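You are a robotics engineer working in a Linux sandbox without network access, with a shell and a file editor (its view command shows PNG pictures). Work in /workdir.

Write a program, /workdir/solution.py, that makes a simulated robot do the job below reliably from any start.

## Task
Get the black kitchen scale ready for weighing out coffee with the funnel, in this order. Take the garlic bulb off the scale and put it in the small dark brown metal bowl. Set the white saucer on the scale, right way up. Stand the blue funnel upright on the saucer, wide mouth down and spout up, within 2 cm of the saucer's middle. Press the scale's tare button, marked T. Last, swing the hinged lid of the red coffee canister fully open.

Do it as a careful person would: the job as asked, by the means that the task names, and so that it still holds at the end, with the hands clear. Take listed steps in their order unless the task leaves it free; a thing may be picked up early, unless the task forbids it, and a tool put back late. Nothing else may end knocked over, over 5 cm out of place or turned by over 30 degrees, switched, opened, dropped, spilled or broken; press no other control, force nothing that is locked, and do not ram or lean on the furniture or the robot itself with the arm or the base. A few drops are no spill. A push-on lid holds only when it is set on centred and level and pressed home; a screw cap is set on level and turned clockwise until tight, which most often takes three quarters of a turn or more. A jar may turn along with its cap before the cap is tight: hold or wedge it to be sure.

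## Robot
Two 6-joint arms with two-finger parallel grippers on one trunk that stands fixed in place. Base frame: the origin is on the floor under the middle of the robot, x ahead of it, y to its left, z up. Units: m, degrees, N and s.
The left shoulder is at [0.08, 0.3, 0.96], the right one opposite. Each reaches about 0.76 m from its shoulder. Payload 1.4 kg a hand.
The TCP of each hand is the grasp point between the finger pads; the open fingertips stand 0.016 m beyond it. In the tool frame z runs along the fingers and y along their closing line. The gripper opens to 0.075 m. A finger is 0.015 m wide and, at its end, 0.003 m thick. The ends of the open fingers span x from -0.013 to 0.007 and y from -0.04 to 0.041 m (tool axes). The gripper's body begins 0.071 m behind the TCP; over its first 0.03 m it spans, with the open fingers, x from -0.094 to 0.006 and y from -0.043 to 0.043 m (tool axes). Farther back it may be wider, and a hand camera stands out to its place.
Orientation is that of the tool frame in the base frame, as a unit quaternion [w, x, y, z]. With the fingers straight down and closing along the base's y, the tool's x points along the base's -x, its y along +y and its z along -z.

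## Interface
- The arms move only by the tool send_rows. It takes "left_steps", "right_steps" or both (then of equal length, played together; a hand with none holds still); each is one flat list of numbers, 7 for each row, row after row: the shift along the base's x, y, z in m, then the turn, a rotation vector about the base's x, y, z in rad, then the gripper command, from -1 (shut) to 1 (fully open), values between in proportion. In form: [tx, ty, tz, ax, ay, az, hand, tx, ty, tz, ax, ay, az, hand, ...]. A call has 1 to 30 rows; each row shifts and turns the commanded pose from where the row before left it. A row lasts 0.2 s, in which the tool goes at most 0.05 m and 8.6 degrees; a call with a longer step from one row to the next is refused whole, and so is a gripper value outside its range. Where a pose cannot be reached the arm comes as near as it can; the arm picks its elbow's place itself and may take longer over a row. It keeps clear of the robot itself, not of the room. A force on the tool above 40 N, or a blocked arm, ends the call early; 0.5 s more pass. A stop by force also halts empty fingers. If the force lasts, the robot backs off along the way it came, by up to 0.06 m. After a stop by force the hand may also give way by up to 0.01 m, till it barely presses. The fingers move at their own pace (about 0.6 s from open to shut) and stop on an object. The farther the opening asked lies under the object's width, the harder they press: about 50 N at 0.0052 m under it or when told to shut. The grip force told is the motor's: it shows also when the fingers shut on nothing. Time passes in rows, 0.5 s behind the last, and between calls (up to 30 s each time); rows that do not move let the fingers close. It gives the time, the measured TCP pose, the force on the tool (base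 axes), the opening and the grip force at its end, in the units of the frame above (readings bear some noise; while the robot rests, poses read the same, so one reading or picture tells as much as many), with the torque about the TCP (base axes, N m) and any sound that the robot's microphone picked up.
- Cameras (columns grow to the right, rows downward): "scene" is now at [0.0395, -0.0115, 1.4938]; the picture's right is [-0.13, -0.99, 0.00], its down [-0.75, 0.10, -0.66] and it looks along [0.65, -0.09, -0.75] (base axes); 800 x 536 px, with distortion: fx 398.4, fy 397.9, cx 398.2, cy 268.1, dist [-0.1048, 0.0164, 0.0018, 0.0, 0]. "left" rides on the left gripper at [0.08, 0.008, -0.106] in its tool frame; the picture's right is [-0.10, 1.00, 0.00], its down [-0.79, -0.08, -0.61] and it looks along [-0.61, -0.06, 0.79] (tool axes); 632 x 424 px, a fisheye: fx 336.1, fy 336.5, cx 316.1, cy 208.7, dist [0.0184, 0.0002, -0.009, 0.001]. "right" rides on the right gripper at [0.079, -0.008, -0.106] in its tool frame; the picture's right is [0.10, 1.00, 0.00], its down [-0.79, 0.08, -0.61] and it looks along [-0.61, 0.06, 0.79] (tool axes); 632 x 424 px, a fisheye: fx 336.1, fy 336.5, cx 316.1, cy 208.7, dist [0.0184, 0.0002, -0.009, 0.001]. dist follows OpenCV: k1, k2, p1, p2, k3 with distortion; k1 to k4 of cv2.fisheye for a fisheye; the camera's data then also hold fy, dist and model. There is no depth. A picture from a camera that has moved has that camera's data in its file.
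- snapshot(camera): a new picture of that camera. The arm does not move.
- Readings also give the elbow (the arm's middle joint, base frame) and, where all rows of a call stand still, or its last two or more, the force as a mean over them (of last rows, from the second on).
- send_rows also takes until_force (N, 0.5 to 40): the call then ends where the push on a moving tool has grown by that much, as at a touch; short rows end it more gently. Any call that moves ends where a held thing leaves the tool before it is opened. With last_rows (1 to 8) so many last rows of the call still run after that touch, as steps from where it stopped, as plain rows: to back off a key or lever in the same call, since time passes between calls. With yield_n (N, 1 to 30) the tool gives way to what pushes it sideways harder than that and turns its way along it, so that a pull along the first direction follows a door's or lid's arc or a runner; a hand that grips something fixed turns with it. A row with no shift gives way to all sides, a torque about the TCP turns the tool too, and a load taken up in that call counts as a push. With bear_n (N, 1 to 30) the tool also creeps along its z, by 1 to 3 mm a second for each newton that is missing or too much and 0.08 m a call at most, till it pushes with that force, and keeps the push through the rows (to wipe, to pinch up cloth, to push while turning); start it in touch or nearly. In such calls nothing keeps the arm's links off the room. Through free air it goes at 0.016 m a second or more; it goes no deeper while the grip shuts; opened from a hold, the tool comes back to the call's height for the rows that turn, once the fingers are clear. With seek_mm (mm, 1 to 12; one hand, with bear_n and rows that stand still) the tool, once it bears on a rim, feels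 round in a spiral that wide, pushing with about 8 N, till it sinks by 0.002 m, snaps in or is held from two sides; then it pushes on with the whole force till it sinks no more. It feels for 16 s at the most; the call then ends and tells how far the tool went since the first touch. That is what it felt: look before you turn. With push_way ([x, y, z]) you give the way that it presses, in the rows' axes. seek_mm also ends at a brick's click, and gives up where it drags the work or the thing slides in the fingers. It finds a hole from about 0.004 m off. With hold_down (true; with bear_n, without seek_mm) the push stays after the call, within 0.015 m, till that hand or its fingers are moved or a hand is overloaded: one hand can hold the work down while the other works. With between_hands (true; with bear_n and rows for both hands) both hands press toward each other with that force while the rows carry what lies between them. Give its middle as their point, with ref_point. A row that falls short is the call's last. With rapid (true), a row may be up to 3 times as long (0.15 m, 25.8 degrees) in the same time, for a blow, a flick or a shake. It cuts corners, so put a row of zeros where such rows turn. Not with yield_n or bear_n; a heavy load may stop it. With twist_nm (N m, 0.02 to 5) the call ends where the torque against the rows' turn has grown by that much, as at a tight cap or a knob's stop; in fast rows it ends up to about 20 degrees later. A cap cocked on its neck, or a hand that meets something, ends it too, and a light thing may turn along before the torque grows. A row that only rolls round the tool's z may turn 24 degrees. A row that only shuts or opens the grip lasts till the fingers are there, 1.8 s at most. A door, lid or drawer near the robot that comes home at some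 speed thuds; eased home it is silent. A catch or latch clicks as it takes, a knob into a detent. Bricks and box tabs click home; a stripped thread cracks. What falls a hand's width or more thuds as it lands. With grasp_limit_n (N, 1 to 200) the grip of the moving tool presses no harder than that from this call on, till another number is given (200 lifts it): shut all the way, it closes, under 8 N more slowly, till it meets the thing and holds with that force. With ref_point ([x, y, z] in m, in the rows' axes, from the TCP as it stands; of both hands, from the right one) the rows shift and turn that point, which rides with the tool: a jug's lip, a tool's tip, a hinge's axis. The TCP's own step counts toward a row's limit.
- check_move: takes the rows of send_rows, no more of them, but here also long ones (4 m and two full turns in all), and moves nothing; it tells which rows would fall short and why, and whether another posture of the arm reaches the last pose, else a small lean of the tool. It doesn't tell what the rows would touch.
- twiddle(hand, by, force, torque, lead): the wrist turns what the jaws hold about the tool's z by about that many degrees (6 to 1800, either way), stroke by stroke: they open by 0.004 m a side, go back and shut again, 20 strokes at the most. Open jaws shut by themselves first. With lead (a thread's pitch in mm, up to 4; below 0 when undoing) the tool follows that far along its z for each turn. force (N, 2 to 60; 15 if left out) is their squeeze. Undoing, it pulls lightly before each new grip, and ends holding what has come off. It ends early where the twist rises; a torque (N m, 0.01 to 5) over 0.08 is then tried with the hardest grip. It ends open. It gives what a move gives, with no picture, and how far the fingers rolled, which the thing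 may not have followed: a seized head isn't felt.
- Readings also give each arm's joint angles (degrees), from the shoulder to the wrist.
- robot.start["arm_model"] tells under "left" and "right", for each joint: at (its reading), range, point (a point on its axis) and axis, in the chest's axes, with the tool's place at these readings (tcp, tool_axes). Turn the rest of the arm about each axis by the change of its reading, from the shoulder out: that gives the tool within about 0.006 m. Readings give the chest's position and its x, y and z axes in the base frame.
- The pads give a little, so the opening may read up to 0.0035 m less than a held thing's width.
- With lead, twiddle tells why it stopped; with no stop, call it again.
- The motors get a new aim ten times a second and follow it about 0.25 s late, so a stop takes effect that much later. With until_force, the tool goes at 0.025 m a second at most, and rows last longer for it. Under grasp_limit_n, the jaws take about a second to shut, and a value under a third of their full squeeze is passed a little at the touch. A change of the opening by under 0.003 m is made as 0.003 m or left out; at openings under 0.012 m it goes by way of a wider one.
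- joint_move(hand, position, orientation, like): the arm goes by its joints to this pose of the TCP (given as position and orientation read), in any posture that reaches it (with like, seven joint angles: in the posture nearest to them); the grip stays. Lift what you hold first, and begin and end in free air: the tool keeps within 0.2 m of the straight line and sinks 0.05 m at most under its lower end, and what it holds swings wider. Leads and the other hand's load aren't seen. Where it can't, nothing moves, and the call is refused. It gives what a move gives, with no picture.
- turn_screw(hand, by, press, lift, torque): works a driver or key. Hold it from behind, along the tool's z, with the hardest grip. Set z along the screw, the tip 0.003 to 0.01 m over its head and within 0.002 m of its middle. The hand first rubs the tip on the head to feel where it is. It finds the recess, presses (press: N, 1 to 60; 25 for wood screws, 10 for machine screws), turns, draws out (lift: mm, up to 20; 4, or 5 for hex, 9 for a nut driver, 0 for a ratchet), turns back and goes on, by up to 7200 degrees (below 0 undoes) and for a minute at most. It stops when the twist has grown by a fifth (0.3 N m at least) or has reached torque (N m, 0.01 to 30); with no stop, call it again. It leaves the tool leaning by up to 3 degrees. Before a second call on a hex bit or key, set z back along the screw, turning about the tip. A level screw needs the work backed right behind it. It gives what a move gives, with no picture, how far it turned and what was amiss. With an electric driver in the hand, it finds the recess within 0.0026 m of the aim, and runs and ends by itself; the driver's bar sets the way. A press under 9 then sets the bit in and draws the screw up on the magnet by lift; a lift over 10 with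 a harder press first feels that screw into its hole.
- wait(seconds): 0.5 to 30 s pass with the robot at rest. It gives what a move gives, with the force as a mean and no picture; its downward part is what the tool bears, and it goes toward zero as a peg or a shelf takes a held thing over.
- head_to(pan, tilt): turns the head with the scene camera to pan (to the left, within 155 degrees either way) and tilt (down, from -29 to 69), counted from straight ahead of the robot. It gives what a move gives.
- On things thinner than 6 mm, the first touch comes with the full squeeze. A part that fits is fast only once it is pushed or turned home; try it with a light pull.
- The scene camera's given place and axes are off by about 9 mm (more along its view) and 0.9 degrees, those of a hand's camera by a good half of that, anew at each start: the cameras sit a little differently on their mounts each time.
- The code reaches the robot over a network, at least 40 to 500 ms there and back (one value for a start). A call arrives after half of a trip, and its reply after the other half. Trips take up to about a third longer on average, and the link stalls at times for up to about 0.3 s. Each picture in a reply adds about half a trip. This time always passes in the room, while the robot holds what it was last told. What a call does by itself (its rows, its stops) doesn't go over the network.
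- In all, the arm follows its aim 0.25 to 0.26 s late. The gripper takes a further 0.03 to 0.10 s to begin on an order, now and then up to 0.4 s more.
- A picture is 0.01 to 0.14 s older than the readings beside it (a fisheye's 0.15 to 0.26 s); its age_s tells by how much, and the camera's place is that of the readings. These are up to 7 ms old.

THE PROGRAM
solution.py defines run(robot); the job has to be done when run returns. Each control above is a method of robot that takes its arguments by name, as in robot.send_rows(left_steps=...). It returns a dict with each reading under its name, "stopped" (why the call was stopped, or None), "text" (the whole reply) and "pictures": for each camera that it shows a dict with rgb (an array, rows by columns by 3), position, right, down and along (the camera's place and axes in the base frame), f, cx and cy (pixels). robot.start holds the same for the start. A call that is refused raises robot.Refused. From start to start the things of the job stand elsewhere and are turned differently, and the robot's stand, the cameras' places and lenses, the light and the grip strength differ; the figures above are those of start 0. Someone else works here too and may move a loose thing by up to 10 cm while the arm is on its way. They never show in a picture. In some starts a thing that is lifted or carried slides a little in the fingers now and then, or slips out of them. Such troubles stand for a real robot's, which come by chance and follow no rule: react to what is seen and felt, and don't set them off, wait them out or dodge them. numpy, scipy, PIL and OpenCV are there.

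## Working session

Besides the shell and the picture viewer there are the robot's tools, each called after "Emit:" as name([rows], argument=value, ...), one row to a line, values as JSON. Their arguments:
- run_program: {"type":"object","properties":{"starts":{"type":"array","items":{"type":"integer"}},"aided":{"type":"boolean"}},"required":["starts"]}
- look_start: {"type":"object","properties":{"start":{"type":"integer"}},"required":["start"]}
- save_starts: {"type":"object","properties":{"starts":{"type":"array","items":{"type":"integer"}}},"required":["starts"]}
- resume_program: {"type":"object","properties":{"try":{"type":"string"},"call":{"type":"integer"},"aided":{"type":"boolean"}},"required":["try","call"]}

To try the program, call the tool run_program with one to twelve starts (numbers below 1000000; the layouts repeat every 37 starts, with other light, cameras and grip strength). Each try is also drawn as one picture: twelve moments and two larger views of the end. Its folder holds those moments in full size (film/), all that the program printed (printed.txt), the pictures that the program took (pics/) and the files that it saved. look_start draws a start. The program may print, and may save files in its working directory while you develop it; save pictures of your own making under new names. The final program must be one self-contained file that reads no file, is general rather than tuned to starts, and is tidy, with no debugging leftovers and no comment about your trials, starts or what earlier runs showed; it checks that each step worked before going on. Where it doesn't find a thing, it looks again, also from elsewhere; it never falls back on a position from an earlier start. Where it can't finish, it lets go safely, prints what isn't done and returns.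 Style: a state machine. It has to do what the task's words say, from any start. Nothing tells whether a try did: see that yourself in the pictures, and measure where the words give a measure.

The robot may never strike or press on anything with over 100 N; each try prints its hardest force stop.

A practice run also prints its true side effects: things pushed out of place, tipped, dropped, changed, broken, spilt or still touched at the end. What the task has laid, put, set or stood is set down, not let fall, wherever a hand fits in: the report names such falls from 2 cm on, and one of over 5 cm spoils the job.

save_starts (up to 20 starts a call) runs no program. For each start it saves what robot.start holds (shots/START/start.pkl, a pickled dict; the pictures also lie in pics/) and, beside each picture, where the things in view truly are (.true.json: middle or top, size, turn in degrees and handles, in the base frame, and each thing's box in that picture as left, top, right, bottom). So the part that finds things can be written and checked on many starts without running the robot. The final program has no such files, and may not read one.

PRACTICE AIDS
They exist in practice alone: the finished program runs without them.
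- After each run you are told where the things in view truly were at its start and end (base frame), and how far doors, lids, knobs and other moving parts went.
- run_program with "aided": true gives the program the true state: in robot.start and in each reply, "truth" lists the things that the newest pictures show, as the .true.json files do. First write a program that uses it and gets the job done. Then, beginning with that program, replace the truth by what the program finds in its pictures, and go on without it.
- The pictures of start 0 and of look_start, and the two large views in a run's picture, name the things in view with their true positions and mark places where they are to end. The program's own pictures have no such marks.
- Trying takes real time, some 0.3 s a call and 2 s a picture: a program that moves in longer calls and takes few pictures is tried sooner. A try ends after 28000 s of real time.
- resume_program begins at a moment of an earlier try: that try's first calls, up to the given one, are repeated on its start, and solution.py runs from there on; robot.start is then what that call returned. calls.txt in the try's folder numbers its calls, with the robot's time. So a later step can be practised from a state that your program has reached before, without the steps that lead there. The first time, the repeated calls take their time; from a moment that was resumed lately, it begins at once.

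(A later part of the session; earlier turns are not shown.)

```bash
cd /workdir; sed -n 1,330p src/p5_job.py
```

```text
# ---------------------------------------------------------------- planning

SWINGS = np.array([0, 10, -10, 20, -20, 32, -32, 45, -45, 60, -60, 75, -75]) * DEG


def garlic_grasp(R):
    return Pose(0.015 * UP - R @ [0.0, 0.0, 0.007], R)


def funnel_grasp(R):
    return Pose(0.099 * UP - R @ [-0.003, 0.0, 0.002], R)


def saucer_grasp(R):
    """One finger over the saucer's rim and one under it."""
    lower_tip = R @ [0.0, -np.sign(R[2, 1]) * (GRIPS["saucer"].opening / 2 + 0.003), 0.016]
    return Pose(-0.054 * level(R[:, 2]) + 0.0035 * UP - lower_tip, R)


def canister_grasp(R):
    """The canister is as wide as the hand opens: the fingertips go just to its middle."""
    return Pose(0.046 * UP - R @ UPPER_TIP, R)


def tab_grasp(R, angle=0.0):
    """The lid's tab pinched by its sides, in the canister's axes."""
    tab = HINGE + turn([0, angle, 0]) @ [-0.087, 0.0, 0.0]
    return Pose(tab - 0.005 * UP - R @ UPPER_TIP, R)


class Grip(collections.namedtuple(
        "Grip", "sides grasp tilts rolls slope opening widths force pivots")):
    """How a thing is taken. `widths` bound the opening of a hand that holds it, and `pivots`
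    tells how freely it can turn about the tool's axes."""

    def back(self, R):
        """The direction from which the hand comes, and in which it backs off."""
        return unit(-R[:, 2] * [1, 1, self.slope])


GRIPS = {
    "garlic": Grip(("right", "left"), garlic_grasp, (25, 30, 35, 40, 44, 47, 50, 53, 56, 17, 9),
                   (0,), 1, opening=FULL_OPENING, widths=(0.025, 0.06), force=14, pivots=0),
    "saucer": Grip(("left", "right"), saucer_grasp, (58, 53, 48), (90, -90), 0.6,
                   opening=0.03, widths=(0.001, 0.012), force=40, pivots=1),
    "funnel": Grip(("right", "left"), funnel_grasp, (45, 50, 55, 60, 65, 70, 75, 82, 89), (0,), 1,
                   opening=0.05, widths=(0.008, 0.022), force=14, pivots=1),
    "canister": Grip(SIDES, canister_grasp, (63, 61, 65, 67, 60, 59, 58, 57), (0,), 0.22,
                     opening=FULL_OPENING, widths=(0.07, 0.08), force=40, pivots=(0.1, 1, 0.1)),
    "lid": Grip(("left",), tab_grasp, (46, 52, 58), (0,), 1,
                opening=0.046, widths=(0.018, 0.028), force=50, pivots=0),
}
# The headings, counted from the tab's line, at which the canister seats between the fingers.
CANISTER_HEADINGS = {"left": 22.5 * DEG, "right": 112.5 * DEG}

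# Where each thing is set down. Garlic that only the left arm reaches is first drawn nearer.
# The hand stops at `hover` over the spot; `reserve` is kept in reach for a thing that slides.
Errand = collections.namedtuple("Errand", "name support spot hover reserve", defaults=[0])
ERRANDS = {
    "garlic": [Errand("garlic", "bowl", 0.014 * UP, hover=0.065),
               Errand("garlic", "scale", PAN + [-0.035, -0.04, 0.001], hover=0.02)],
    "saucer": [Errand("saucer", "scale", PAN - 0.001 * UP, hover=0.02)],
    "funnel": [Errand("funnel", "saucer", SAUCER_WELL * UP, hover=0.02, reserve=0.04)],
}


def needed(plan, complaint):
    if plan is None:
        raise Setback(complaint)
    return plan


class Planner:
    """Chooses hands and attitudes that are in reach and keep clear of the things."""

    def __init__(self, world, arms):
        self.world, self.arms = world, arms

    @staticmethod
    def attitudes(arm, point, tilts, rolls=(0,)):
        """Tool attitudes for working at a point, the most comfortable first."""
        ranks = itertools.product(range(len(SWINGS)), range(len(tilts)), range(len(rolls)))
        for i, j, k in sorted(ranks, key=lambda rank: np.dot(rank, [1.1, 1, 0.5])):
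            roll = rolls[k] * DEG
            yield attitude(arm.heading_to(point, roll) + SWINGS[i], tilts[j] * DEG, roll)

    def target(self, errand):
        return self.world.pose(errand.support)(errand.spot)

    def setting(self, errand, held, R):
        """The tool's pose at which the thing, held as given, just rests on its target."""
        thing, part = Pose(R=R) @ held, SHAPES[errand.name][0]
        middle = thing(part.middle) if errand.name == "garlic" else thing.p
        if errand.support == "bowl":  # centre the leaning fingers in its mouth
            middle = middle - 0.018 * R[:, 2]
        return Pose(self.target(errand) - np.r_[middle[:2], thing(part.points)[:, 2].min()], R)

    def setting_attitude(self, arm, errand, held, R, opening, height, leeway):
        """An attitude for setting down from a height, as level as can be, what is held so;
        or None."""
        target, spare = self.target(errand), [errand.name]
        if errand.support == "bowl":
            options = self.attitudes(arm, target, (22, 27, 32, 37))
            spare.append("bowl")
        else:
            righting = np.cross((R @ held.R)[:, 2], UP)
            levelled = [turn(share * righting) @ R for share in (1, 0.6, 0.3, 0)]
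            options = (turn((arm.heading_to(target, roll_of(S)) + swing - heading_of(S)) * UP) @ S
                       for S in levelled for swing in SWINGS)
        for option in options:
            pose = self.setting(errand, held, option)
            if arm.fits([pose, pose.shifted(height * UP)], opening, spare, 0.003 * leeway, leeway):
                return option
        return None

    def errand(self, name):
        """An errand for a thing, the arm that does it and its grasp of the thing; or None."""
        grip, thing = GRIPS[name], self.world.pose(name)
        for leeway, errand, side in itertools.product((1, 0.3), ERRANDS[name], grip.sides):
            arm, height = self.arms[side], errand.hover + leeway * errand.reserve
            if errand.support == "bowl" and apart(self.target(errand), arm.chain.points[0]) > 0.63:
                continue
            for R in self.attitudes(arm, thing.p, grip.tilts, grip.rolls):
                grasp = grip.grasp(R)
                pose = thing @ grasp
                poses = [pose, pose.shifted(0.03 * UP), pose.shifted(0.07 * grip.back(R))]
                if arm.fits(poses, grip.opening, [name], leeway=leeway) and self.setting_attitude(
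                        arm, errand, grasp.inverse(), R, 0.015, height, leeway) is not None:
                    return errand, arm, grasp
        return None

    def canister_hold(self, side, name, *places, leeway=0.3):
        """A grasp of the canister, or of its lid, that works at all these places; or None."""
        grip = GRIPS[name]
        heading = CANISTER_HEADINGS[side] if name == "canister" else 0.0
        for tilt in grip.tilts:
            grasp = grip.grasp(attitude(heading, tilt * DEG))
            ways = [[pose, pose.shifted(0.07 * grip.back(pose.R))]
                    for pose in (place @ grasp for place in places)]
            if all(self.arms[side].fits(way, grip.opening, ["canister"], 0.005 + 0.003 * leeway,
                                        leeway) for way in ways):
                return grasp
        return None

    def both_reach(self, place, leeway=0.3):
        return all(self.canister_hold(side, name, place, leeway=leeway)
                   for side, name in (("right", "canister"), ("left", "lid")))

    def meeting_place(self):
        """A place beside the scale where both hands can work on the canister; or None."""
        scale, now = self.world.pose("scale"), self.world.pose("canister")
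        for x, yaw in itertools.product((-0.09, -0.105, -0.12), (-50, -60, -40)):
            place = Pose(scale([x, 0.16, 0.0]), turn(yaw * DEG * UP))
            if self.both_reach(place, 1) and self.canister_hold("left", "canister", now, place):
                return place
        return None


# ---------------------------------------------------------------- looking

class Watch:
    """Makes all calls to the robot, keeps the readings and looks for the things."""

    VIEWS = (("scene", 0, 50), ("scene", 22, 48), ("scene", -22, 48), ("left",), ("right",))

    def __init__(self, robot, world):
        self.robot, self.world = robot, world
        self.at_rest, self.doubted = True, {}
        self.garlic_in_bowl, self.display_is_zero = False, None

    def call(self, control, **arguments):
        try:
            reply = getattr(self.robot, control)(**arguments)
        except self.robot.Refused as refusal:
            raise Setback(f"{control} was refused: {refusal}") from refusal
        self.world.readings = {**self.world.readings, **reply}
        self.at_rest = control in ("wait", "snapshot")
        return reply

    def picture(self, camera):
        if not self.at_rest:
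            self.call("wait", seconds=0.5)
        return Picture(camera, self.call("snapshot", camera=camera)["pictures"][camera])

    def study(self, picture):
        """Learn from a picture, and find the lid anew if it is not at its angle. The scene
        camera cannot tell a shut lid from one that is ajar."""
        verdict = self.world.observe(picture)
        if verdict.get("canister") and verdict.get("lid") is False and (
                picture.camera in SIDES or self.world.lid_angle() > 60 * DEG):
            verdict["lid"] = self.world.search_lid(picture)
        return verdict

    def look(self, camera):
        return self.study(self.picture(camera))

    def confirm(self, camera, name):
        """Look again, and give up the move if a thing has gone from its place. Where the same
        place was doubted before and the thing was then found there, it counts as in place."""
        picture = self.picture(camera)
        first = self.study(picture)[name]
        if first is False:
            self.world.loosen(name, spread([0.004, 0.004, 0], 0))
            first = self.world.observe(picture, {name})[name] is True
        second = first or self.look("scene")[name]
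        place = self.world.pose(name).p
        again = np.linalg.norm(place - self.doubted.get(name, np.inf)) < 0.008
        if not second and False in (first, second) and not again:
            self.doubted[name] = place
            raise Setback(f"the {name} is not where it was")

    def follow(self, side, name):
        """Find a held thing between the fingers, where it may have slid."""
        picture = self.picture(side)
        for shift, degrees in ((0.002, 3), (0.006, 8), (0.012, 15)):
            self.world.loosen(name, spread(shift, np.multiply(degrees, GRIPS[name].pivots)))
            if self.world.observe(picture)[name] is not False:
                return
        self.look("scene")

    def find_canister(self, side, places):
        """Try the canister at these places in turn. It is left at the first if none fits."""
        picture, doubt = self.picture(side), spread([0.007, 0.007, 0.001], [0.3, 0.3, 4])
        for place in places:
            self.world.put("canister", place, doubt)
            if self.study(picture)["canister"]:
                return
        self.world.put("canister", places[0], doubt)

    def look_into_bowl(self, picture):
        """The bowl is dark inside, so the garlic shows in it as a pale patch."""
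        colours = self.world.colours(picture, "bowl", BOWL_MOUTH)
        if colours is not None:
            red, green, blue = colours.T
            if np.mean((green > 80) & (blue > 0.75 * red)) > 0.035:
                self.garlic_in_bowl = True
                self.world.drop("garlic")

    def read_display(self, picture):
        """Its text is centred, so blank ends mean a weight of one digit."""
        colours = self.world.colours(picture, "scale", DISPLAY_LINE)
        if colours is not None:
            line = colours[:, 1].reshape(4, -1).mean(0)
            self.display_is_zero = min(*line[:3], *line[-3:]) > 0.8 * colours[:, 1].max()

    def survey(self, held):
        """Find all things but the held one, in view after view. Gives those not found."""
        world, self.display_is_zero = self.world, None
        wanted = [name for name in THINGS if name != held]
        lost = {name for name in wanted if name not in world.places}
        for camera, *head in self.VIEWS:
            if head:
                self.call("head_to", pan=head[0], tilt=head[1])
            picture = self.picture(camera)
            verdict = self.study(picture)
            lost |= {name for name in wanted if verdict.get(name) is False}
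            for name in list(wanted):
                if name == "garlic" and not verdict.get(name) and "bowl" not in wanted:
                    self.look_into_bowl(picture)
                if (verdict.get(name) or name == "garlic" and self.garlic_in_bowl
                        or name in lost and world.search(picture, name)):
                    wanted.remove(name)
            if "canister" in world.places and "lid" not in world.places:
                world.put_lid(0.0, 0)
            if "scale" not in wanted and head and self.display_is_zero is None:
                self.read_display(picture)
            if not wanted and verdict.get("lid") is not False:
                break
        return [name for name in wanted if name in lost]


# ---------------------------------------------------------------- the job

class Job:
    """The state machine. Each state is a method that returns the next state.

    survey -> the first step that is not done -> survey ... -> finish
    A setback in any state leads through recover back to survey.
    """

    MISHAPS_PER_HOLD, TRIES_PER_STEP, SETBACKS = 2, 8, 20

    def __init__(self, robot):
        self.world = World(robot.start)
        self.watch = Watch(robot, self.world)
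        self.arms = {side: Arm(side, self.world, self.watch.call) for side in SIDES}
        self.planner = Planner(self.world, self.arms)
        self.steps = [
            ("the garlic in the bowl", lambda: self.watch.garlic_in_bowl,
             functools.partial(self.pick, "garlic")),
            ("the saucer on the scale", lambda: self.rests("saucer", 0.02, 5),
             functools.partial(self.pick, "saucer")),
            ("the funnel on the saucer", self.funnel_stands,
             functools.partial(self.pick, "funnel")),
            ("the scale tared", self.tared, self.tare),
            ("the lid's catch undone", self.unlatched, self.unlatch),
            ("the canister back in its place", self.canister_at_home, self.return_canister),
            ("the lid fully open", self.lid_open, self.swing_lid),
        ]
        self.undone, self.tries = self.steps, collections.Counter()
        self.errand = self.carrier = self.taken_at = self.canister_home = None
        self.clicked, self.mishaps = False, 0

    def run(self):
        state, setbacks = self.survey, 0
        while state:
            try:
                state = state()
            except Setback as setback:
                print(f"Setback: {setback}.")
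                setbacks += 1
                state = self.recover if setbacks <= self.SETBACKS else self.finish

    # ---- what holds

    def holds(self, arm, name):
        low, high = GRIPS[name].widths
        return arm.opening == 0 and low < self.world.opening(arm.side) < high

    def rests(self, name, within, degrees):
        pose, target = self.world.pose(name), self.planner.target(ERRANDS[name][0])
        return apart(pose.p, target) < within and pose.lean() < degrees * DEG

    def funnel_stands(self):
        """Judged more strictly just after it is set down than from the taring on."""
        return self.rests("funnel", 0.013, 10) if self.clicked else self.rests("funnel", 0.009, 7)

    def tared(self):
```

```bash
cd /workdir; sed -n 330,661p src/p5_job.py
```

```text
    def tared(self):
        return self.clicked and self.watch.display_is_zero in (True, None)

    def unlatched(self):
        return self.world.lid_angle() > 14 * DEG

    def lid_open(self):
        return self.world.lid_angle() > LID_OPEN - 4 * DEG

    def around_canister(self, arm):
        if "canister" not in self.world.places or self.world.opening(arm.side) < 0.07:
            return False
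        tip = self.world.pose("canister").local(arm.tool(UPPER_TIP))
        return np.hypot(*tip[:2]) < 0.02 and tip[2] < HINGE[2]

    def canister_at_home(self):
        now = self.world.pose("canister")
        step = now.step_to(self.canister_home or now)
        return np.linalg.norm(step[:3]) < 0.02 and np.linalg.norm(step[3:]) < 15 * DEG

    # ---- parts of steps

    def reach(self, arm, name, goal, back, opening, stops=(0.075, 0.05, 0.025, 0, 0)):
        """Come up to `goal()`, a pose at a thing, with a look and a correction at each stop."""
        self.watch.look(arm.side)
        arm.opening = opening
        arm.travel(goal().shifted(stops[0] * back))
        for distance in stops[1:]:
            self.watch.confirm(arm.side, name)
            arm.way_out = (stops[0] - distance) * back
            arm.settle(goal().shifted(distance * back), PRECISION + 0.1 * (distance - stops[-1]))

    def close_on(self, arm, name, force=None):
        arm.grip(0, force or GRIPS[name].force)
        if not self.holds(arm, name):
            raise Setback(f"the {arm.side} hand has missed the {name}")

    def let_go(self, arm, name):
        """Open the hand where the thing has come to rest, and back off. Fingers that the bowl's
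        wall has stopped are narrowed again, or they could take the bowl with them."""
        world, grip, R = self.world, GRIPS[name], arm.tool.R
        rest = Pose(world.pose(name).p)
        rest.p[2] = world.ground(name, rest.p).max()
        arm.grip(world.opening(arm.side) + (0.008 if name == "garlic" else 0.012))
        world.put(name, rest, spread([0.005, 0.005, 0.002], [2, 2, 0]))
        self.carrier = None
        if name == "garlic":
            arm.way_out = 0.07 * UP
            if world.opening(arm.side) < arm.opening - 0.0004:
                arm.grip(world.opening(arm.side) - 0.003)
        else:
            arm.opening, arm.way_out = grip.opening, 0.06 * grip.back(R)
            arm.glide(rest @ grip.grasp(R), pace=0.004, relax=True)
        arm.withdraw()

    def clasp_canister(self, arm, *later_places):
        """Slide the open fingers on until the canister gives way, then close, gently first.
        The left hand comes at a slant, so that the lid's tab passes well between its fingers."""
        world, grip = self.world, GRIPS["canister"]
        grasp = needed(self.planner.canister_hold(arm.side, "canister", world.pose("canister"),
                                                  *later_places),
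                       f"the {arm.side} arm cannot take the canister")

        def goal(slant=0.0):
            return world.pose("canister") @ Pose(R=turn(slant * UP)) @ grasp

        slanted = functools.partial(goal, -10 * DEG if arm.side == "left" else 0.0)
        world.loosen("canister", spread([0.002, 0.002, 0], [0, 0, 3]))
        self.reach(arm, "canister", slanted, grip.back(slanted().R), FULL_OPENING,
                   (0.08, 0.06, 0.022))
        untouched, back = world.pose("canister").shifted(0), grip.back(goal().R)
        self.canister_home = self.canister_home or untouched
        arm.settle(goal().shifted(0.022 * back))
        self.watch.confirm(arm.side, "canister")
        if apart(world.pose("canister").p, untouched.p) > 0.008:
            raise Setback(f"the {arm.side} hand has caught on the canister")
        arm.settle(goal().shifted(0.021 * back))
        arm.way_out = 0.075 * back
        arm.glide(goal().shifted(-0.004 * level(back)), pace=0.003)
        world.loosen("canister", spread([0.008, 0.008, 0], [0, 0, 5]))
        self.close_on(arm, "canister", force=6)
        self.close_on(arm, "canister")
        self.watch.look(arm.side)

    def slide_off_canister(self, arm):
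        """The canister can jam in the open hand and come along with it. Then it is pushed back,
        and the hand rocks as it backs off again."""
        world, R = self.world, arm.tool.R
        rest, back = world.pose("canister").shifted(0), GRIPS["canister"].back(R)
        heading, tilt = heading_of(R), min(tilt_of(R), 67 * DEG)
        for rock in np.array([0, 4, 7]) * DEG:
            attitudes = [attitude(heading + rock * np.cos(k * np.pi), tilt, rock * np.sin(k) / 2)
                         for k in range(10)]
            arm.glide(*[canister_grasp(S).shifted(rest.p + 0.004 * k * back)
                        for k, S in enumerate(attitudes, 1)], pace=0.005, relax=True)
            self.watch.find_canister(arm.side, [rest.shifted(dragged * level(back))
                                                for dragged in (0.0, 0.02, 0.04)])
            if not self.around_canister(arm):
                return
        raise Setback(f"the canister is jammed in the {arm.side} hand")

    def release_canister(self, arm):
        world = self.world
        if world.held_by(arm.side):
            self.watch.follow(arm.side, "canister")
            now = world.pose("canister")
            rest = Pose([*now.p[:2], COUNTER], turn(now.yaw() * UP))
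            world.put("canister", rest, spread([0.004, 0.004, 0.001], [0.3, 0.3, 3]))
            if self.holds(arm, "canister"):
                arm.settle(rest.shifted(-0.001 * UP) @ now.inverse() @ arm.tool, pace=0.005)
        around = self.around_canister(arm)
        arm.grip(FULL_OPENING)
        if around:
            self.slide_off_canister(arm)
        arm.withdraw(0.04 * GRIPS["canister"].back(arm.tool.R) + 0.01 * UP)
        world.loosen("canister", spread([0.004, 0.004, 0], [0, 0, 2]))
        self.watch.look(arm.side)

    def carry_canister(self, place):
        world, arm = self.world, self.arms["left"]
        self.clasp_canister(arm, place)
        world.put("canister", arm.tool.inverse() @ world.pose("canister"), spread(0.002, 2), "left")

        def over_place(height):
            return place.shifted(height * UP) @ world.pose("canister").inverse() @ arm.tool

        arm.travel(over_place(0.008), pace=0.012, margin=0.006)
        self.watch.follow(arm.side, "canister")
        if self.holds(arm, "canister"):
            arm.settle(over_place(0.003), tolerance=0.003, pace=0.006)
        self.release_canister(arm)

    def pull_apart(self, lifter, holder):
        """Lift the tab and press the canister down, harder step by step, till the lid comes."""
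        pinch, hold = lifter.tool, holder.tool
        for _ in range(16):
            for _ in range(3):
                if holder.lead()[2] > -lifter.lead()[2] - 0.025:
                    holder.glide(hold.shifted(-0.012 * UP), pace=0.005)
            lifter.glide(Pose([*pinch.p[:2], lifter.tool.p[2] + 0.01], pinch.R), pace=0.004)
            if (lifter.tool.p - pinch.p - holder.tool.p + hold.p)[2] > 0.026:
                return
        raise Setback("the lid's catch does not give")

    # ---- the states

    def survey(self):
        for arm in self.arms.values():
            if arm is self.carrier:
                arm.travel(self.taken_at, pace=0.02)
            else:
                arm.park()
        missing = self.watch.survey(self.errand.name if self.carrier else None)
        if missing:
            raise Setback("not found: " + ", ".join(missing))
        if self.carrier:
            self.mishaps += 1
            return self.set_down if self.mishaps <= self.MISHAPS_PER_HOLD else self.put_back
        self.undone = list(itertools.dropwhile(lambda step: step[1](), self.steps))
        if not self.undone:
            return self.finish
        words, _, state = self.undone[0]
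        self.tries[words] += 1
        return state if self.tries[words] <= self.TRIES_PER_STEP else self.finish

    def pick(self, name):
        world, grip = self.world, GRIPS[name]
        self.errand, arm, grasp = needed(self.planner.errand(name), f"no arm can take the {name}")
        self.clicked, self.mishaps = False, 0
        self.reach(arm, name, lambda: world.pose(name) @ grasp, grip.back(grasp.R), grip.opening)
        held = arm.tool.inverse() @ world.pose(name)
        self.close_on(arm, name)
        world.put(name, held, spread(0.003, 4 * grip.pivots), arm.side)
        self.carrier, self.taken_at = arm, arm.tool.shifted(0.03 * UP)
        self.watch.follow(arm.side, name)
        arm.glide(self.taken_at, pace=0.01)
        return self.set_down

    def set_down(self):
        world, planner, arm, errand = self.world, self.planner, self.carrier, self.errand
        name = errand.name

        def over_target(height):
            self.watch.follow(arm.side, name)
            if not self.holds(arm, name):
                raise Setback(f"the {name} has slipped out")
            held = arm.tool.inverse() @ world.pose(name)
            R = planner.setting_attitude(arm, errand, held, arm.tool.R,
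                                         world.opening(arm.side) + 0.012, errand.hover, leeway=0)
            pose = planner.setting(errand, held, needed(R, f"the {name} cannot be set down"))
            return pose.shifted(height * UP)

        arm.travel(over_target(errand.hover), pace=0.02)
        self.watch.confirm(arm.side, errand.support)
        arm.settle(over_target(errand.hover / 2))
        arm.settle(over_target(0), pace=0.006)
        self.let_go(arm, name)
        picture = self.watch.picture(arm.side)
        if errand.support == "bowl":
            self.watch.look_into_bowl(picture)
        world.observe(picture)
        return self.survey

    def put_back(self):
        """Set the held thing down where it was taken, so that it can be taken anew."""
        world, arm, name = self.world, self.carrier, self.errand.name
        arm.travel(self.taken_at, pace=0.02)
        self.watch.follow(arm.side, name)
        thing = world.pose(name)
        height = thing(SHAPES[name][0].points)[:, 2].min() - world.ground(name, thing.p).max()
        arm.settle(arm.tool.shifted(-height * UP), pace=0.006)
        self.let_go(arm, name)
        return self.survey

    def tare(self):
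        """Press harder stroke by stroke till the button clicks, and then on to its stop."""
        world, arm = self.world, self.arms["right"]

        def on_button(R):
            return Pose(world.pose("scale")(TARE) - R @ LOWER_TIP, R)

        options = self.planner.attitudes(arm, world.pose("scale")(TARE), (25, 30, 35, 40, 45))
        R = needed(next((R for R in options if arm.fits(
            [on_button(R).shifted(z * UP) for z in (0.004, 0.04)], 0)), None),
            "the tare button is out of reach")
        self.reach(arm, "scale", lambda: on_button(R), UP, 0, (0.05, 0.015, 0.003))
        pressed = on_button(R).shifted(-0.007 * UP)
        self.clicked = any("click" in str(arm.glide(pressed, pace=0.004).get("heard"))
                           for _ in range(12))
        if self.clicked:
            for _ in range(4):
                arm.glide(pressed, pace=0.004)
        arm.withdraw()
        return self.survey

    def unlatch(self):
        """The catch is stronger than the canister is heavy, so one hand holds the canister down
        while the other lifts the tab. First the canister is brought to where both reach it."""
        world, left, right = self.world, self.arms["left"], self.arms["right"]
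        now, grip = world.pose("canister"), GRIPS["lid"]
        if not self.planner.both_reach(now):
            self.carry_canister(needed(self.planner.meeting_place(),
                                       "there is no place where both hands reach the canister"))
            return self.survey
        R = self.planner.canister_hold("left", "lid", now).R

        def at_tab(angle=None):
            return world.pose("canister") @ tab_grasp(R, angle or world.lid_angle())

        self.clasp_canister(right)
        self.reach(left, "canister", at_tab, grip.back(at_tab().R), grip.opening)
        self.close_on(left, "lid")
        self.pull_apart(left, right)
        left.glide(at_tab(32 * DEG), pace=0.01, relax=True)
        right.ease()
        left.settle(at_tab(32 * DEG), tolerance=0.005)
        left.grip(grip.opening)
        left.withdraw()
        world.put_lid(24 * DEG, 5)
        self.watch.look("left")
        self.release_canister(right)
        return self.survey

    def return_canister(self):
        self.carry_canister(self.canister_home)
        return self.survey

    def swing_lid(self):
        """Closed fingers go under the lid and push it round its hinge to the stop."""
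        world, arm = self.world, self.arms["left"]
        start, end = min(world.lid_angle(), 90 * DEG) - 4 * DEG, LID_OPEN + 5 * DEG

        def under_lid(R, angle):
            point = HINGE + turn([0, angle, 0]) @ [-0.068, 0.0, -0.006]
            return Pose(world.pose("canister")(point) - R @ FINGERTIP, R)

        options = self.planner.attitudes(arm, world.pose("lid").p, (85, 80, 75, 70), (90, -90))
        R = needed(next((R for R in options if arm.fits(
            [under_lid(R, start).shifted(-0.09 * level(R[:, 2])), under_lid(R, start),
             under_lid(R, end)], 0, ["canister"])), None),
            "the lid is out of reach")
        back = -level(R[:, 2])
        self.reach(arm, "canister", lambda: under_lid(R, start), back, 0, (0.09, 0.045, 0))
        for angle in np.linspace(start, end, int((end - start) / (10 * DEG)) + 2)[1:]:
            arm.glide(under_lid(R, angle), pace=0.006)
        arm.withdraw()
        world.put_lid(LID_OPEN, 5)
        self.watch.look(arm.side)
        return self.survey

    def recover(self):
        """Free the hands, but keep what is still held well."""
        world = self.world
        self.watch.call("wait", seconds=1)
        for arm in self.arms.values():
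            name = world.held_by(arm.side)
            if name == "canister" or self.around_canister(arm):
                self.release_canister(arm)
            elif name and self.holds(arm, name):
                continue
            elif name:
                foot = world.pose(name).p
                foot[2] = world.ground(name, foot).mean()
                world.put(name, Pose(foot), spread([0.02, 0.02, 0.005], [5, 5, 0]))
                self.carrier, arm.way_out = None, 0.06 * GRIPS[name].back(arm.tool.R)
            arm.ease()
            if arm.opening == 0 and world.opening(arm.side) > 0.001:
                arm.grip(world.opening(arm.side) + 0.02)
            arm.withdraw()
        return self.survey

    def finish(self):
        """End with empty hands, clear of everything, and tell what is left undone."""
        if self.undone:
            with contextlib.suppress(Setback):
                if self.carrier:
                    self.put_back()
            with contextlib.suppress(Setback):
                self.recover()
                if self.canister_home and not self.canister_at_home():
                    self.return_canister()
            with contextlib.suppress(Setback):
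                self.recover()
                for arm in self.arms.values():
                    arm.park()
            print("Not done: " + "; ".join(words for words, _, _ in self.undone) + ".")
        else:
            print("The scale is ready and the canister is open.")


def run(robot):
    Job(robot).run()
```

```bash
cd /workdir; cat src/p3_world.py
```

```text
# ---------------------------------------------------------------- arms

class Chain:
    """An arm's joints, from the robot's own model."""

    MOVING = [0, 1, 3, 4, 5, 6]

    def __init__(self, start, side):
        model = start["arm_model"][side]
        chest = Pose(start["chest position"], np.array(start["chest axes"], float).T)
        self.at = np.array(model["at"])[self.MOVING] * DEG
        self.limits = np.array(model["range"])[self.MOVING] * DEG
        self.points = chest(np.array(model["point"])[self.MOVING])
        self.axes = unit(np.array(model["axis"], float)[self.MOVING] @ chest.R.T)
        self.tool = chest @ Pose(model["tcp"], np.array(model["tool_axes"], float).T)
        knuckle = box(*[(-0.036, 0.036)] * 3)
        self.links = {i: Solid(np.vstack([self.points[i] + knuckle, self.points[i + 1] + knuckle]))
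                      for i in (1, 2, 3)}

    def frames(self, angles):
        """How the link behind each joint has moved from the model's posture."""
        frames = [Pose()]
        for point, axis, change in zip(self.points, self.axes, angles - self.at):
            R = turn(axis * change)
            frames.append(frames[-1] @ Pose(point - R @ point, R))
        return frames[1:]

    def forward(self, angles):
        """The tool's pose, the joints' places, and the tool's twist per turn of each joint."""
        frames = self.frames(angles)
        points = np.array([frame(point) for frame, point in zip(frames, self.points)])
        axes = np.array([frame.R @ axis for frame, axis in zip(frames, self.axes)])
        tool = frames[-1] @ self.tool
        return tool, points, np.vstack([np.cross(axes, tool.p - points).T, axes.T])

    def solve(self, goal, angles):
        """Joint angles for a pose, searched from the given ones, and the distance left."""
        weight = np.array([1, 1, 1, 0.2, 0.2, 0.2])
        low, high = self.limits[:, 0] + 2 * DEG, self.limits[:, 1] - 2 * DEG
        low[2] = STRAIGHTEST_ELBOW
        for _ in range(25):
            tool, _, jacobian = self.forward(angles)
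            miss = tool.step_to(goal) * weight
            if np.linalg.norm(miss) < 3e-4:
                break
            jacobian = jacobian * weight[:, None]
            change = jacobian.T @ np.linalg.solve(jacobian @ jacobian.T + 5e-5 * np.eye(6), miss)
            angles = np.clip(angles + change / max(1, abs(change).max() / 0.4), low, high)
        return angles, np.linalg.norm(miss)

    def error_modes(self, angles):
        """The tool's twist per unit of: joint offsets, sag, foot offset, hand offset, play."""
        tool, points, jacobian = self.forward(angles)
        masses = [(1, 1.4, points[1:3].mean(0)), (2, 1.0, points[2:4].mean(0)),
                  (4, 0.8, points[4]), (5, 0.7, (points[5] + tool.p) / 2)]
        load = [sum(jacobian[3:, j] @ np.cross(at - points[j], -9.8 * mass * UP)
                    for last, mass, at in masses if last >= j) for j in range(6)]
        foot = np.eye(6)
        foot[:3, 3:] = np.cross(np.eye(3), tool.p - points[0]).T
        return np.hstack([jacobian, jacobian * load, foot, np.kron(np.eye(2), tool.R), np.eye(6)])


def spread(shift, degrees):
    return np.r_[np.broadcast_to(shift, 3), np.broadcast_to(degrees, 3) * DEG]


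STRAIGHTEST_ELBOW = 12 * DEG
ARM_SPREAD = np.r_[np.full(6, 2.5 * DEG), np.array([0, 0.15, 0.25, 0.6, 0.6, 0.6]) * DEG,
                   spread(0.012, 0.8), spread(0.002, 0.5)]
PLAY_SPREAD = spread(0.0012, 0.25)


# ---------------------------------------------------------------- what is known

class World:
    """The filter: poses of the things, errors of the arms and of the cameras."""

    def __init__(self, start):
        self.chains = {side: Chain(start, side) for side in SIDES}
        sizes = {name: 6 for name in [*SHAPES, "scene camera"]}
        for side in SIDES:
            sizes.update({side: len(ARM_SPREAD), side + " play": 6, side + " camera": 6})
        ends = np.cumsum(list(sizes.values()))
        self.slots = {name: slice(end - n, end) for (name, n), end in zip(sizes.items(), ends)}
        self.x, self.P = np.zeros(ends[-1]), np.zeros((ends[-1], ends[-1]))
        self.forget("scene camera", spread([0.005, 0.005, 0.012], 0.6))
        for side in SIDES:
            self.forget(side, ARM_SPREAD)
            self.forget(side + " play", PLAY_SPREAD)
            self.forget(side + " camera", spread([0.003, 0.003, 0.007], 0.35))
        self.places = {}
        self.readings = start
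        self.pictured_at = {side: self.angles(side) for side in SIDES}
        self.mounts = {side: self.told_tool(side).inverse() @ camera_pose(start["pictures"][side])
                       for side in SIDES}

    def angles(self, side):
        return np.array(self.readings[side + "_joint angles"])[Chain.MOVING] * DEG

    def opening(self, side):
        return self.readings[side + "_grip_width"]

    def told_tool(self, side):
        w, x, y, z = self.readings[side + "_orientation"]
        return Pose(self.readings[side + "_position"], Rotation.from_quat([x, y, z, w]).as_matrix())

    def error_jacobian(self, side, angles):
        J = np.zeros((6, len(self.x)))
        both = np.r_[self.slots[side], self.slots[side + " play"]]
        J[:, both] = self.chains[side].error_modes(angles)
        return J

    def tool(self, side):
        """Where a tool truly is."""
        J = self.error_jacobian(side, self.angles(side))
        pose = self.told_tool(side).stepped(J @ self.x)
        return Pose(pose.p, pose.R, J)

    def command_for(self, side, goal, angles):
        """The pose to be read when the tool is truly at `goal`, its joints, and the miss."""
        for _ in range(2):
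            told = goal.stepped(-self.error_jacobian(side, angles) @ self.x)
            before = angles
            angles, miss = self.chains[side].solve(told, angles)
            if abs(angles - before).max() < 3 * DEG:
                break
        return told, angles, miss

    def forget(self, slot, sigma):
        s = self.slots[slot]
        self.x[s], self.P[s, :], self.P[:, s] = 0, 0, 0
        self.loosen(slot, sigma)

    def loosen(self, slot, sigma):
        s = self.slots[slot]
        self.P[s, s] += np.diag(np.square(sigma))

    def put(self, name, pose, sigma, parent=None):
        """Take a thing to be at a pose: in the room, in a hand or on another thing."""
        self.places[name] = (parent, pose)
        self.forget(name, sigma)

    def drop(self, name):
        self.places.pop(name, None)

    def corrected(self, parent, rest, slot):
        s = self.slots[slot]
        pose = parent @ rest.stepped(self.x[s])
        pose.J = np.zeros((6, len(self.x))) if pose.J is None else pose.J
        pose.J[:, s] += np.kron(np.eye(2), parent.R)
        return pose

    def pose(self, name):
        parent, rest = self.places[name]
        frame = self.tool(parent) if parent in SIDES else self.pose(parent) if parent else Pose()
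        return self.corrected(frame, rest, name)

    def held_by(self, side):
        return next((name for name, (parent, _) in self.places.items() if parent == side), None)

    def camera(self, picture):
        told, side = picture.told, picture.camera
        if side in SIDES:
            told = self.tool(side) @ (self.told_tool(side).inverse() @ told)
        return self.corrected(told, Pose(), side + " camera")

    def hand(self, side, opening):
        """A hand's bodies: (name, parts, pose in the tool's axes)."""
        camera = self.mounts[side] @ Pose().stepped(self.x[self.slots[side + " camera"]])
        fingers = [(f"{side} finger {sign}", parts, Pose([0, sign * opening / 2, 0]))
                   for sign, parts in FINGERS.items()]
        return fingers + [(side, PALM, Pose()), (side + " camera", CAMERA_STALK, Pose()),
                          (side + " camera", CAMERA_CASE, camera)]

    def bodies(self, picture):
        """All that may show in a picture: (name, parts, pose)."""
        found = [(name, SHAPES[name], self.pose(name)) for name in self.places]
        for side in SIDES:
            tool, chain = self.tool(side), self.chains[side]
            found += [(name, parts, tool @ pose)
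                      for name, parts, pose in self.hand(side, self.opening(side))
                      if name != picture.camera + " camera"]
            if side != picture.camera:
                frames = chain.frames(self.angles(side))
                found += [(side, [link], frames[i]) for i, link in chain.links.items()]
        return found

    def traces(self, picture, names):
        camera, bodies = self.camera(picture), self.bodies(picture)
        blockers = blockers_among(bodies)
        return {name: traces_of(WHOLE.get(name, name), parts, pose, picture, camera, blockers)
                for name, parts, pose in bodies if name in names}

    def trace(self, picture, name, marking):
        return Trace(name, marking, self.pose(name), picture, self.camera(picture),
                     blockers_among(self.bodies(picture)))

    def colours(self, picture, name, marking):
        """The colours at the points of a marking on a thing, or None if some are hidden."""
        pixels = self.trace(picture, name, marking).pixels
        return picture.colours(pixels) if len(pixels) == len(marking.points) else None

    def find_label(self, picture):
        """Refine the round canister's turn by its white label, which lies under the tab."""
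        trace = self.trace(picture, "canister", LABEL_BAND)
        if len(trace.pixels) < 30:
            return
        red, green, _ = picture.colours(trace.pixels).T
        votes = 1.0 * (green > 0.65 * np.maximum(red, np.percentile(red, 70))) - (green < 0.5 * red)
        turns = np.arange(-180, 180, 0.5) * DEG
        bearings = np.arctan2(-trace.local[:, 1], -trace.local[:, 0])
        score = (np.cos(bearings - turns[:, None]) > np.cos(LABEL_HALF_WIDTH)) @ votes
        if score.max() < 45:
            return
        row, s = np.zeros(len(self.x)), self.slots["canister"]
        row[s] = self.pose("canister").J[5, s]
        self.P += np.outer(row, row) * (0.7 * DEG) ** 2
        variance = row @ self.P @ row
        odds = np.exp(0.6 * (score - score.max())) * (np.exp(-turns ** 2 / (2 * variance)) + 1e-5)
        odds[abs(turns - turns[np.argmax(odds)]) > 30 * DEG] = 0
        mean = np.average(turns, weights=odds)
        gain = self.P @ row / variance
        self.x += gain * mean
        self.P += np.outer(gain, gain) * (np.average((turns - mean) ** 2, weights=odds) - variance)

    def fit(self, picture, names, shifts):
        """Refine the state by the edges of the named bodies. Gives, for those in view, the
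        share of their edge points that fit and the number of these points."""
        prior, P = self.x.copy(), self.P
        for round_, shrink in enumerate((1, 0.7, 0.45, 0.3, 0.15, 0.05, 0)):
            info, pull, shares = np.zeros_like(P), np.zeros_like(prior), {}
            for name, traces in self.traces(picture, names).items():
                fitting = []
                for trace in traces:
                    reach = max(min(2.5 * trace.doubt(self.P), 16 if shifts else 24) * shrink,
                                2.5, 2.5 * trace.sigma.mean())
                    shift = shifts.get(name, np.zeros(2)) * (round_ == 0)
                    off, found = picture.find_edges(trace.part.cue, trace.pixels + shift,
                                                    trace.normals, reach)
                    inner = trace.pixels + shift + trace.normals * (off[:, None] - 3.5)
                    found &= picture.has_colour(name, inner[found])
                    weight = found / (1 + (off / np.maximum(1.5 * trace.sigma, reach / 4)) ** 2)
                    weight /= (trace.sigma ** 2 + (reach / 8) ** 2) * max(1, len(off) / 12)
                    off = off + trace.normals @ shift
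                    info += trace.rows.T @ (trace.rows * weight[:, None])
                    pull += trace.rows.T @ (weight * (off + trace.rows @ (self.x - prior)))
                    fitting.extend(found & (abs(off) < np.maximum(1.5, 2.2 * trace.sigma)))
                if len(fitting) >= 10:
                    shares[name] = (np.mean(fitting), len(fitting))
            P = np.linalg.solve(np.eye(len(prior)) + self.P @ info, self.P)
            self.x = prior + P @ pull
        self.P = (P + P.T) / 2
        return shares

    def shifts(self, picture, names):
        """For the bodies whose place in the picture is vague: where they fit, the best first."""
        found = []
        for name, traces in self.traces(picture, names).items():
            doubt = max((trace.doubt(self.P) for trace in traces), default=0)
            if doubt > 6 and sum(len(trace.pixels) for trace in traces) >= 20:
                shift, fit = picture.best_shift(traces, int(min(3 * doubt, 70)))
                found.append((fit, name, shift))
        return {name: shift for fit, name, shift in sorted(found, reverse=True) if fit > 0.45}

    def check(self, picture, names):
        """Fit the bodies together, leaving out one after another those that are not there."""
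        names, shifts = set(names), self.shifts(picture, names)
        before, verdict = (self.x.copy(), self.P), {}
        while names:
            shares = self.fit(picture, names, shifts)
            failed = [name for name in shares if shares[name][0] < LEAST_FIT.get(name, 0.5)]
            if shares and not failed:
                return {**verdict, **dict.fromkeys(shares, True)}
            self.x, self.P = before[0].copy(), before[1]
            if not failed:
                break
            worst = min(failed, key=shares.get)
            names.remove(worst)
            if shares[worst][1] >= 18:
                verdict[worst] = False
        return verdict

    def renew_play(self):
        """The joints' play is a new one once an arm has moved."""
        for side in SIDES:
            angles, s = self.angles(side), self.slots[side + " play"]
            kept = np.exp(-abs(angles - self.pictured_at[side]).max() / (25 * DEG))
            self.pictured_at[side] = angles
            self.x[s] *= kept
            self.P[s, :] *= kept
            self.P[:, s] *= kept
            self.loosen(side + " play", PLAY_SPREAD * np.sqrt(1 - kept ** 2))

    def observe(self, picture, names=None):
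        """Learn from a picture. Tells for each thing if it is there: True, False or None.

        While the camera's pose is vague, the clearest things are tried in turn as a first hold.
        """
        names, side = set(self.places if names is None else names), picture.camera
        self.renew_play()
        if side in SIDES and self.opening(side) > 0.06 and not self.held_by(side):
            self.check(picture, {f"{side} finger {sign}" for sign in FINGERS})
        before, outcomes = (self.x, self.P), []
        for first in [{name} for name in self.shifts(picture, names)][:3] or [set()]:
            self.x, self.P = before[0].copy(), before[1].copy()
            verdict = {**self.check(picture, first), **self.check(picture, names - first)}
            outcomes.append((verdict, self.x, self.P))
            if all(verdict.values()):
                break
        verdict, self.x, self.P = max(outcomes, key=lambda outcome: sum(outcome[0].values()))
        if verdict.get("canister"):
            self.find_label(picture)
        return {name: verdict.get(name) for name in self.places}

    def lid_angle(self):
        return turn_vector(self.pose("canister").R.T @ self.pose("lid").R)[1]

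    def put_lid(self, angle, degrees):
        pose = Pose(HINGE, turn([0, angle, 0]))
        self.put("lid", pose, spread(0, [0, degrees, 0]), "canister")

    def ground(self, name, foot):
        """The heights of what lies under a thing's foot at this place."""
        points = foot + circle(FOOT_RADII[name], 0.0, n=12)
        heights = np.full(len(points), COUNTER)
        if name in ("garlic", "saucer", "funnel") and "scale" in self.places:
            local = self.pose("scale").local(points)
            heights[np.all(2 * abs(local[:, :2]) < SCALE_SIZE[:2], 1)] += PAN[2]
        if name == "funnel" and "saucer" in self.places:
            saucer = self.pose("saucer").p
            heights[apart(points, saucer) < SAUCER_RADIUS] = saucer[2] + SAUCER_WELL
        return heights

    def guesses(self, picture, name, R):
        """The lines of sight to a thing's middle along which its outline fits, best first."""
        camera, parts = self.camera(picture), SHAPES[name]
        still, found = np.zeros((6, len(self.x))), []
        for spot in itertools.product(*(np.arange(a, b + 0.01, 0.08) for a, b in WORK_AREA)):
            pose = Pose([*spot, COUNTER], R, still)
            own = [(name, part, pose) for part in parts if isinstance(part, Solid)]
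            traces = traces_of(name, parts, pose, picture, camera, own)
            middle = camera.local(pose(parts[0].middle))
            if sum(len(t.pixels) for t in traces) < 15 or middle[2] < 0.15:
                continue
            shift, fit = picture.best_shift(traces, int(0.05 * picture.focal[0] / middle[2]))
            found.append((fit, camera.R @ picture.ray(picture.pixels(middle) + shift)))
        found.sort(key=lambda guess: -guess[0])
        return [ray for i, (fit, ray) in enumerate(found) if fit > 0.5 and ray[2] < -0.1
                and all(np.linalg.norm(ray - better) > 0.025 for _, better in found[:i])]

    def search(self, picture, name):
        """Look all over a picture for a thing, and tell whether it was found."""
        eye, middle = self.camera(picture).p, SHAPES[name][0].middle
        former = self.places.get(name), self.x.copy(), self.P.copy()
        for yaw in (0, 16, -16) if name == "scale" else (0,):
            R = turn(yaw * DEG * UP)
            for ray in self.guesses(picture, name, R)[:6]:
                for height in COUNTER + np.array([PAN[2] + SAUCER_WELL, PAN[2], SAUCER_WELL, 0]):
                    foot = eye + ray * (height + middle[2] - eye[2]) / ray[2] - middle
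                    under = self.ground(name, foot)
                    if under.max() > height - 0.003:
                        break
                foot[2] = under.mean()
                flat = np.ptp(under) == 0 and (name != "funnel" or foot[2] < COUNTER + 0.001)
                rise, lean = (0.001, 0.3) if flat else (0.006, 0 if name == "garlic" else 6)
                sigma = spread([0.02, 0.02, rise], [lean, lean, YAW_DOUBTS.get(name, 0)])
                self.put(name, Pose(foot, R), sigma)
                if self.observe(picture, {name})[name]:
                    return True
        self.places[name], self.x, self.P = former
        if former[0] is None:
            del self.places[name]
        return False

    def search_lid(self, picture):
        """Try the lid at all its angles, and tell whether one of them fits."""
        former, fits = (self.places["lid"], self.x.copy(), self.P.copy()), {}
        for angle in np.linspace(0, LID_OPEN, 15):
            self.put_lid(angle, 0)
            traces = self.traces(picture, {"lid"})["lid"]
            if traces:
                fits[angle] = picture.best_shift(traces, 0)[1] * sum(len(t.pixels) for t in traces)
        for angle in sorted(fits, key=fits.get, reverse=True)[:2]:
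            self.put_lid(*((angle, 5) if angle > 10 * DEG else (0.0, 0)))
            if self.observe(picture, {"canister", "lid"})["lid"]:
                return True
        self.places["lid"], self.x, self.P = former
        return False
```

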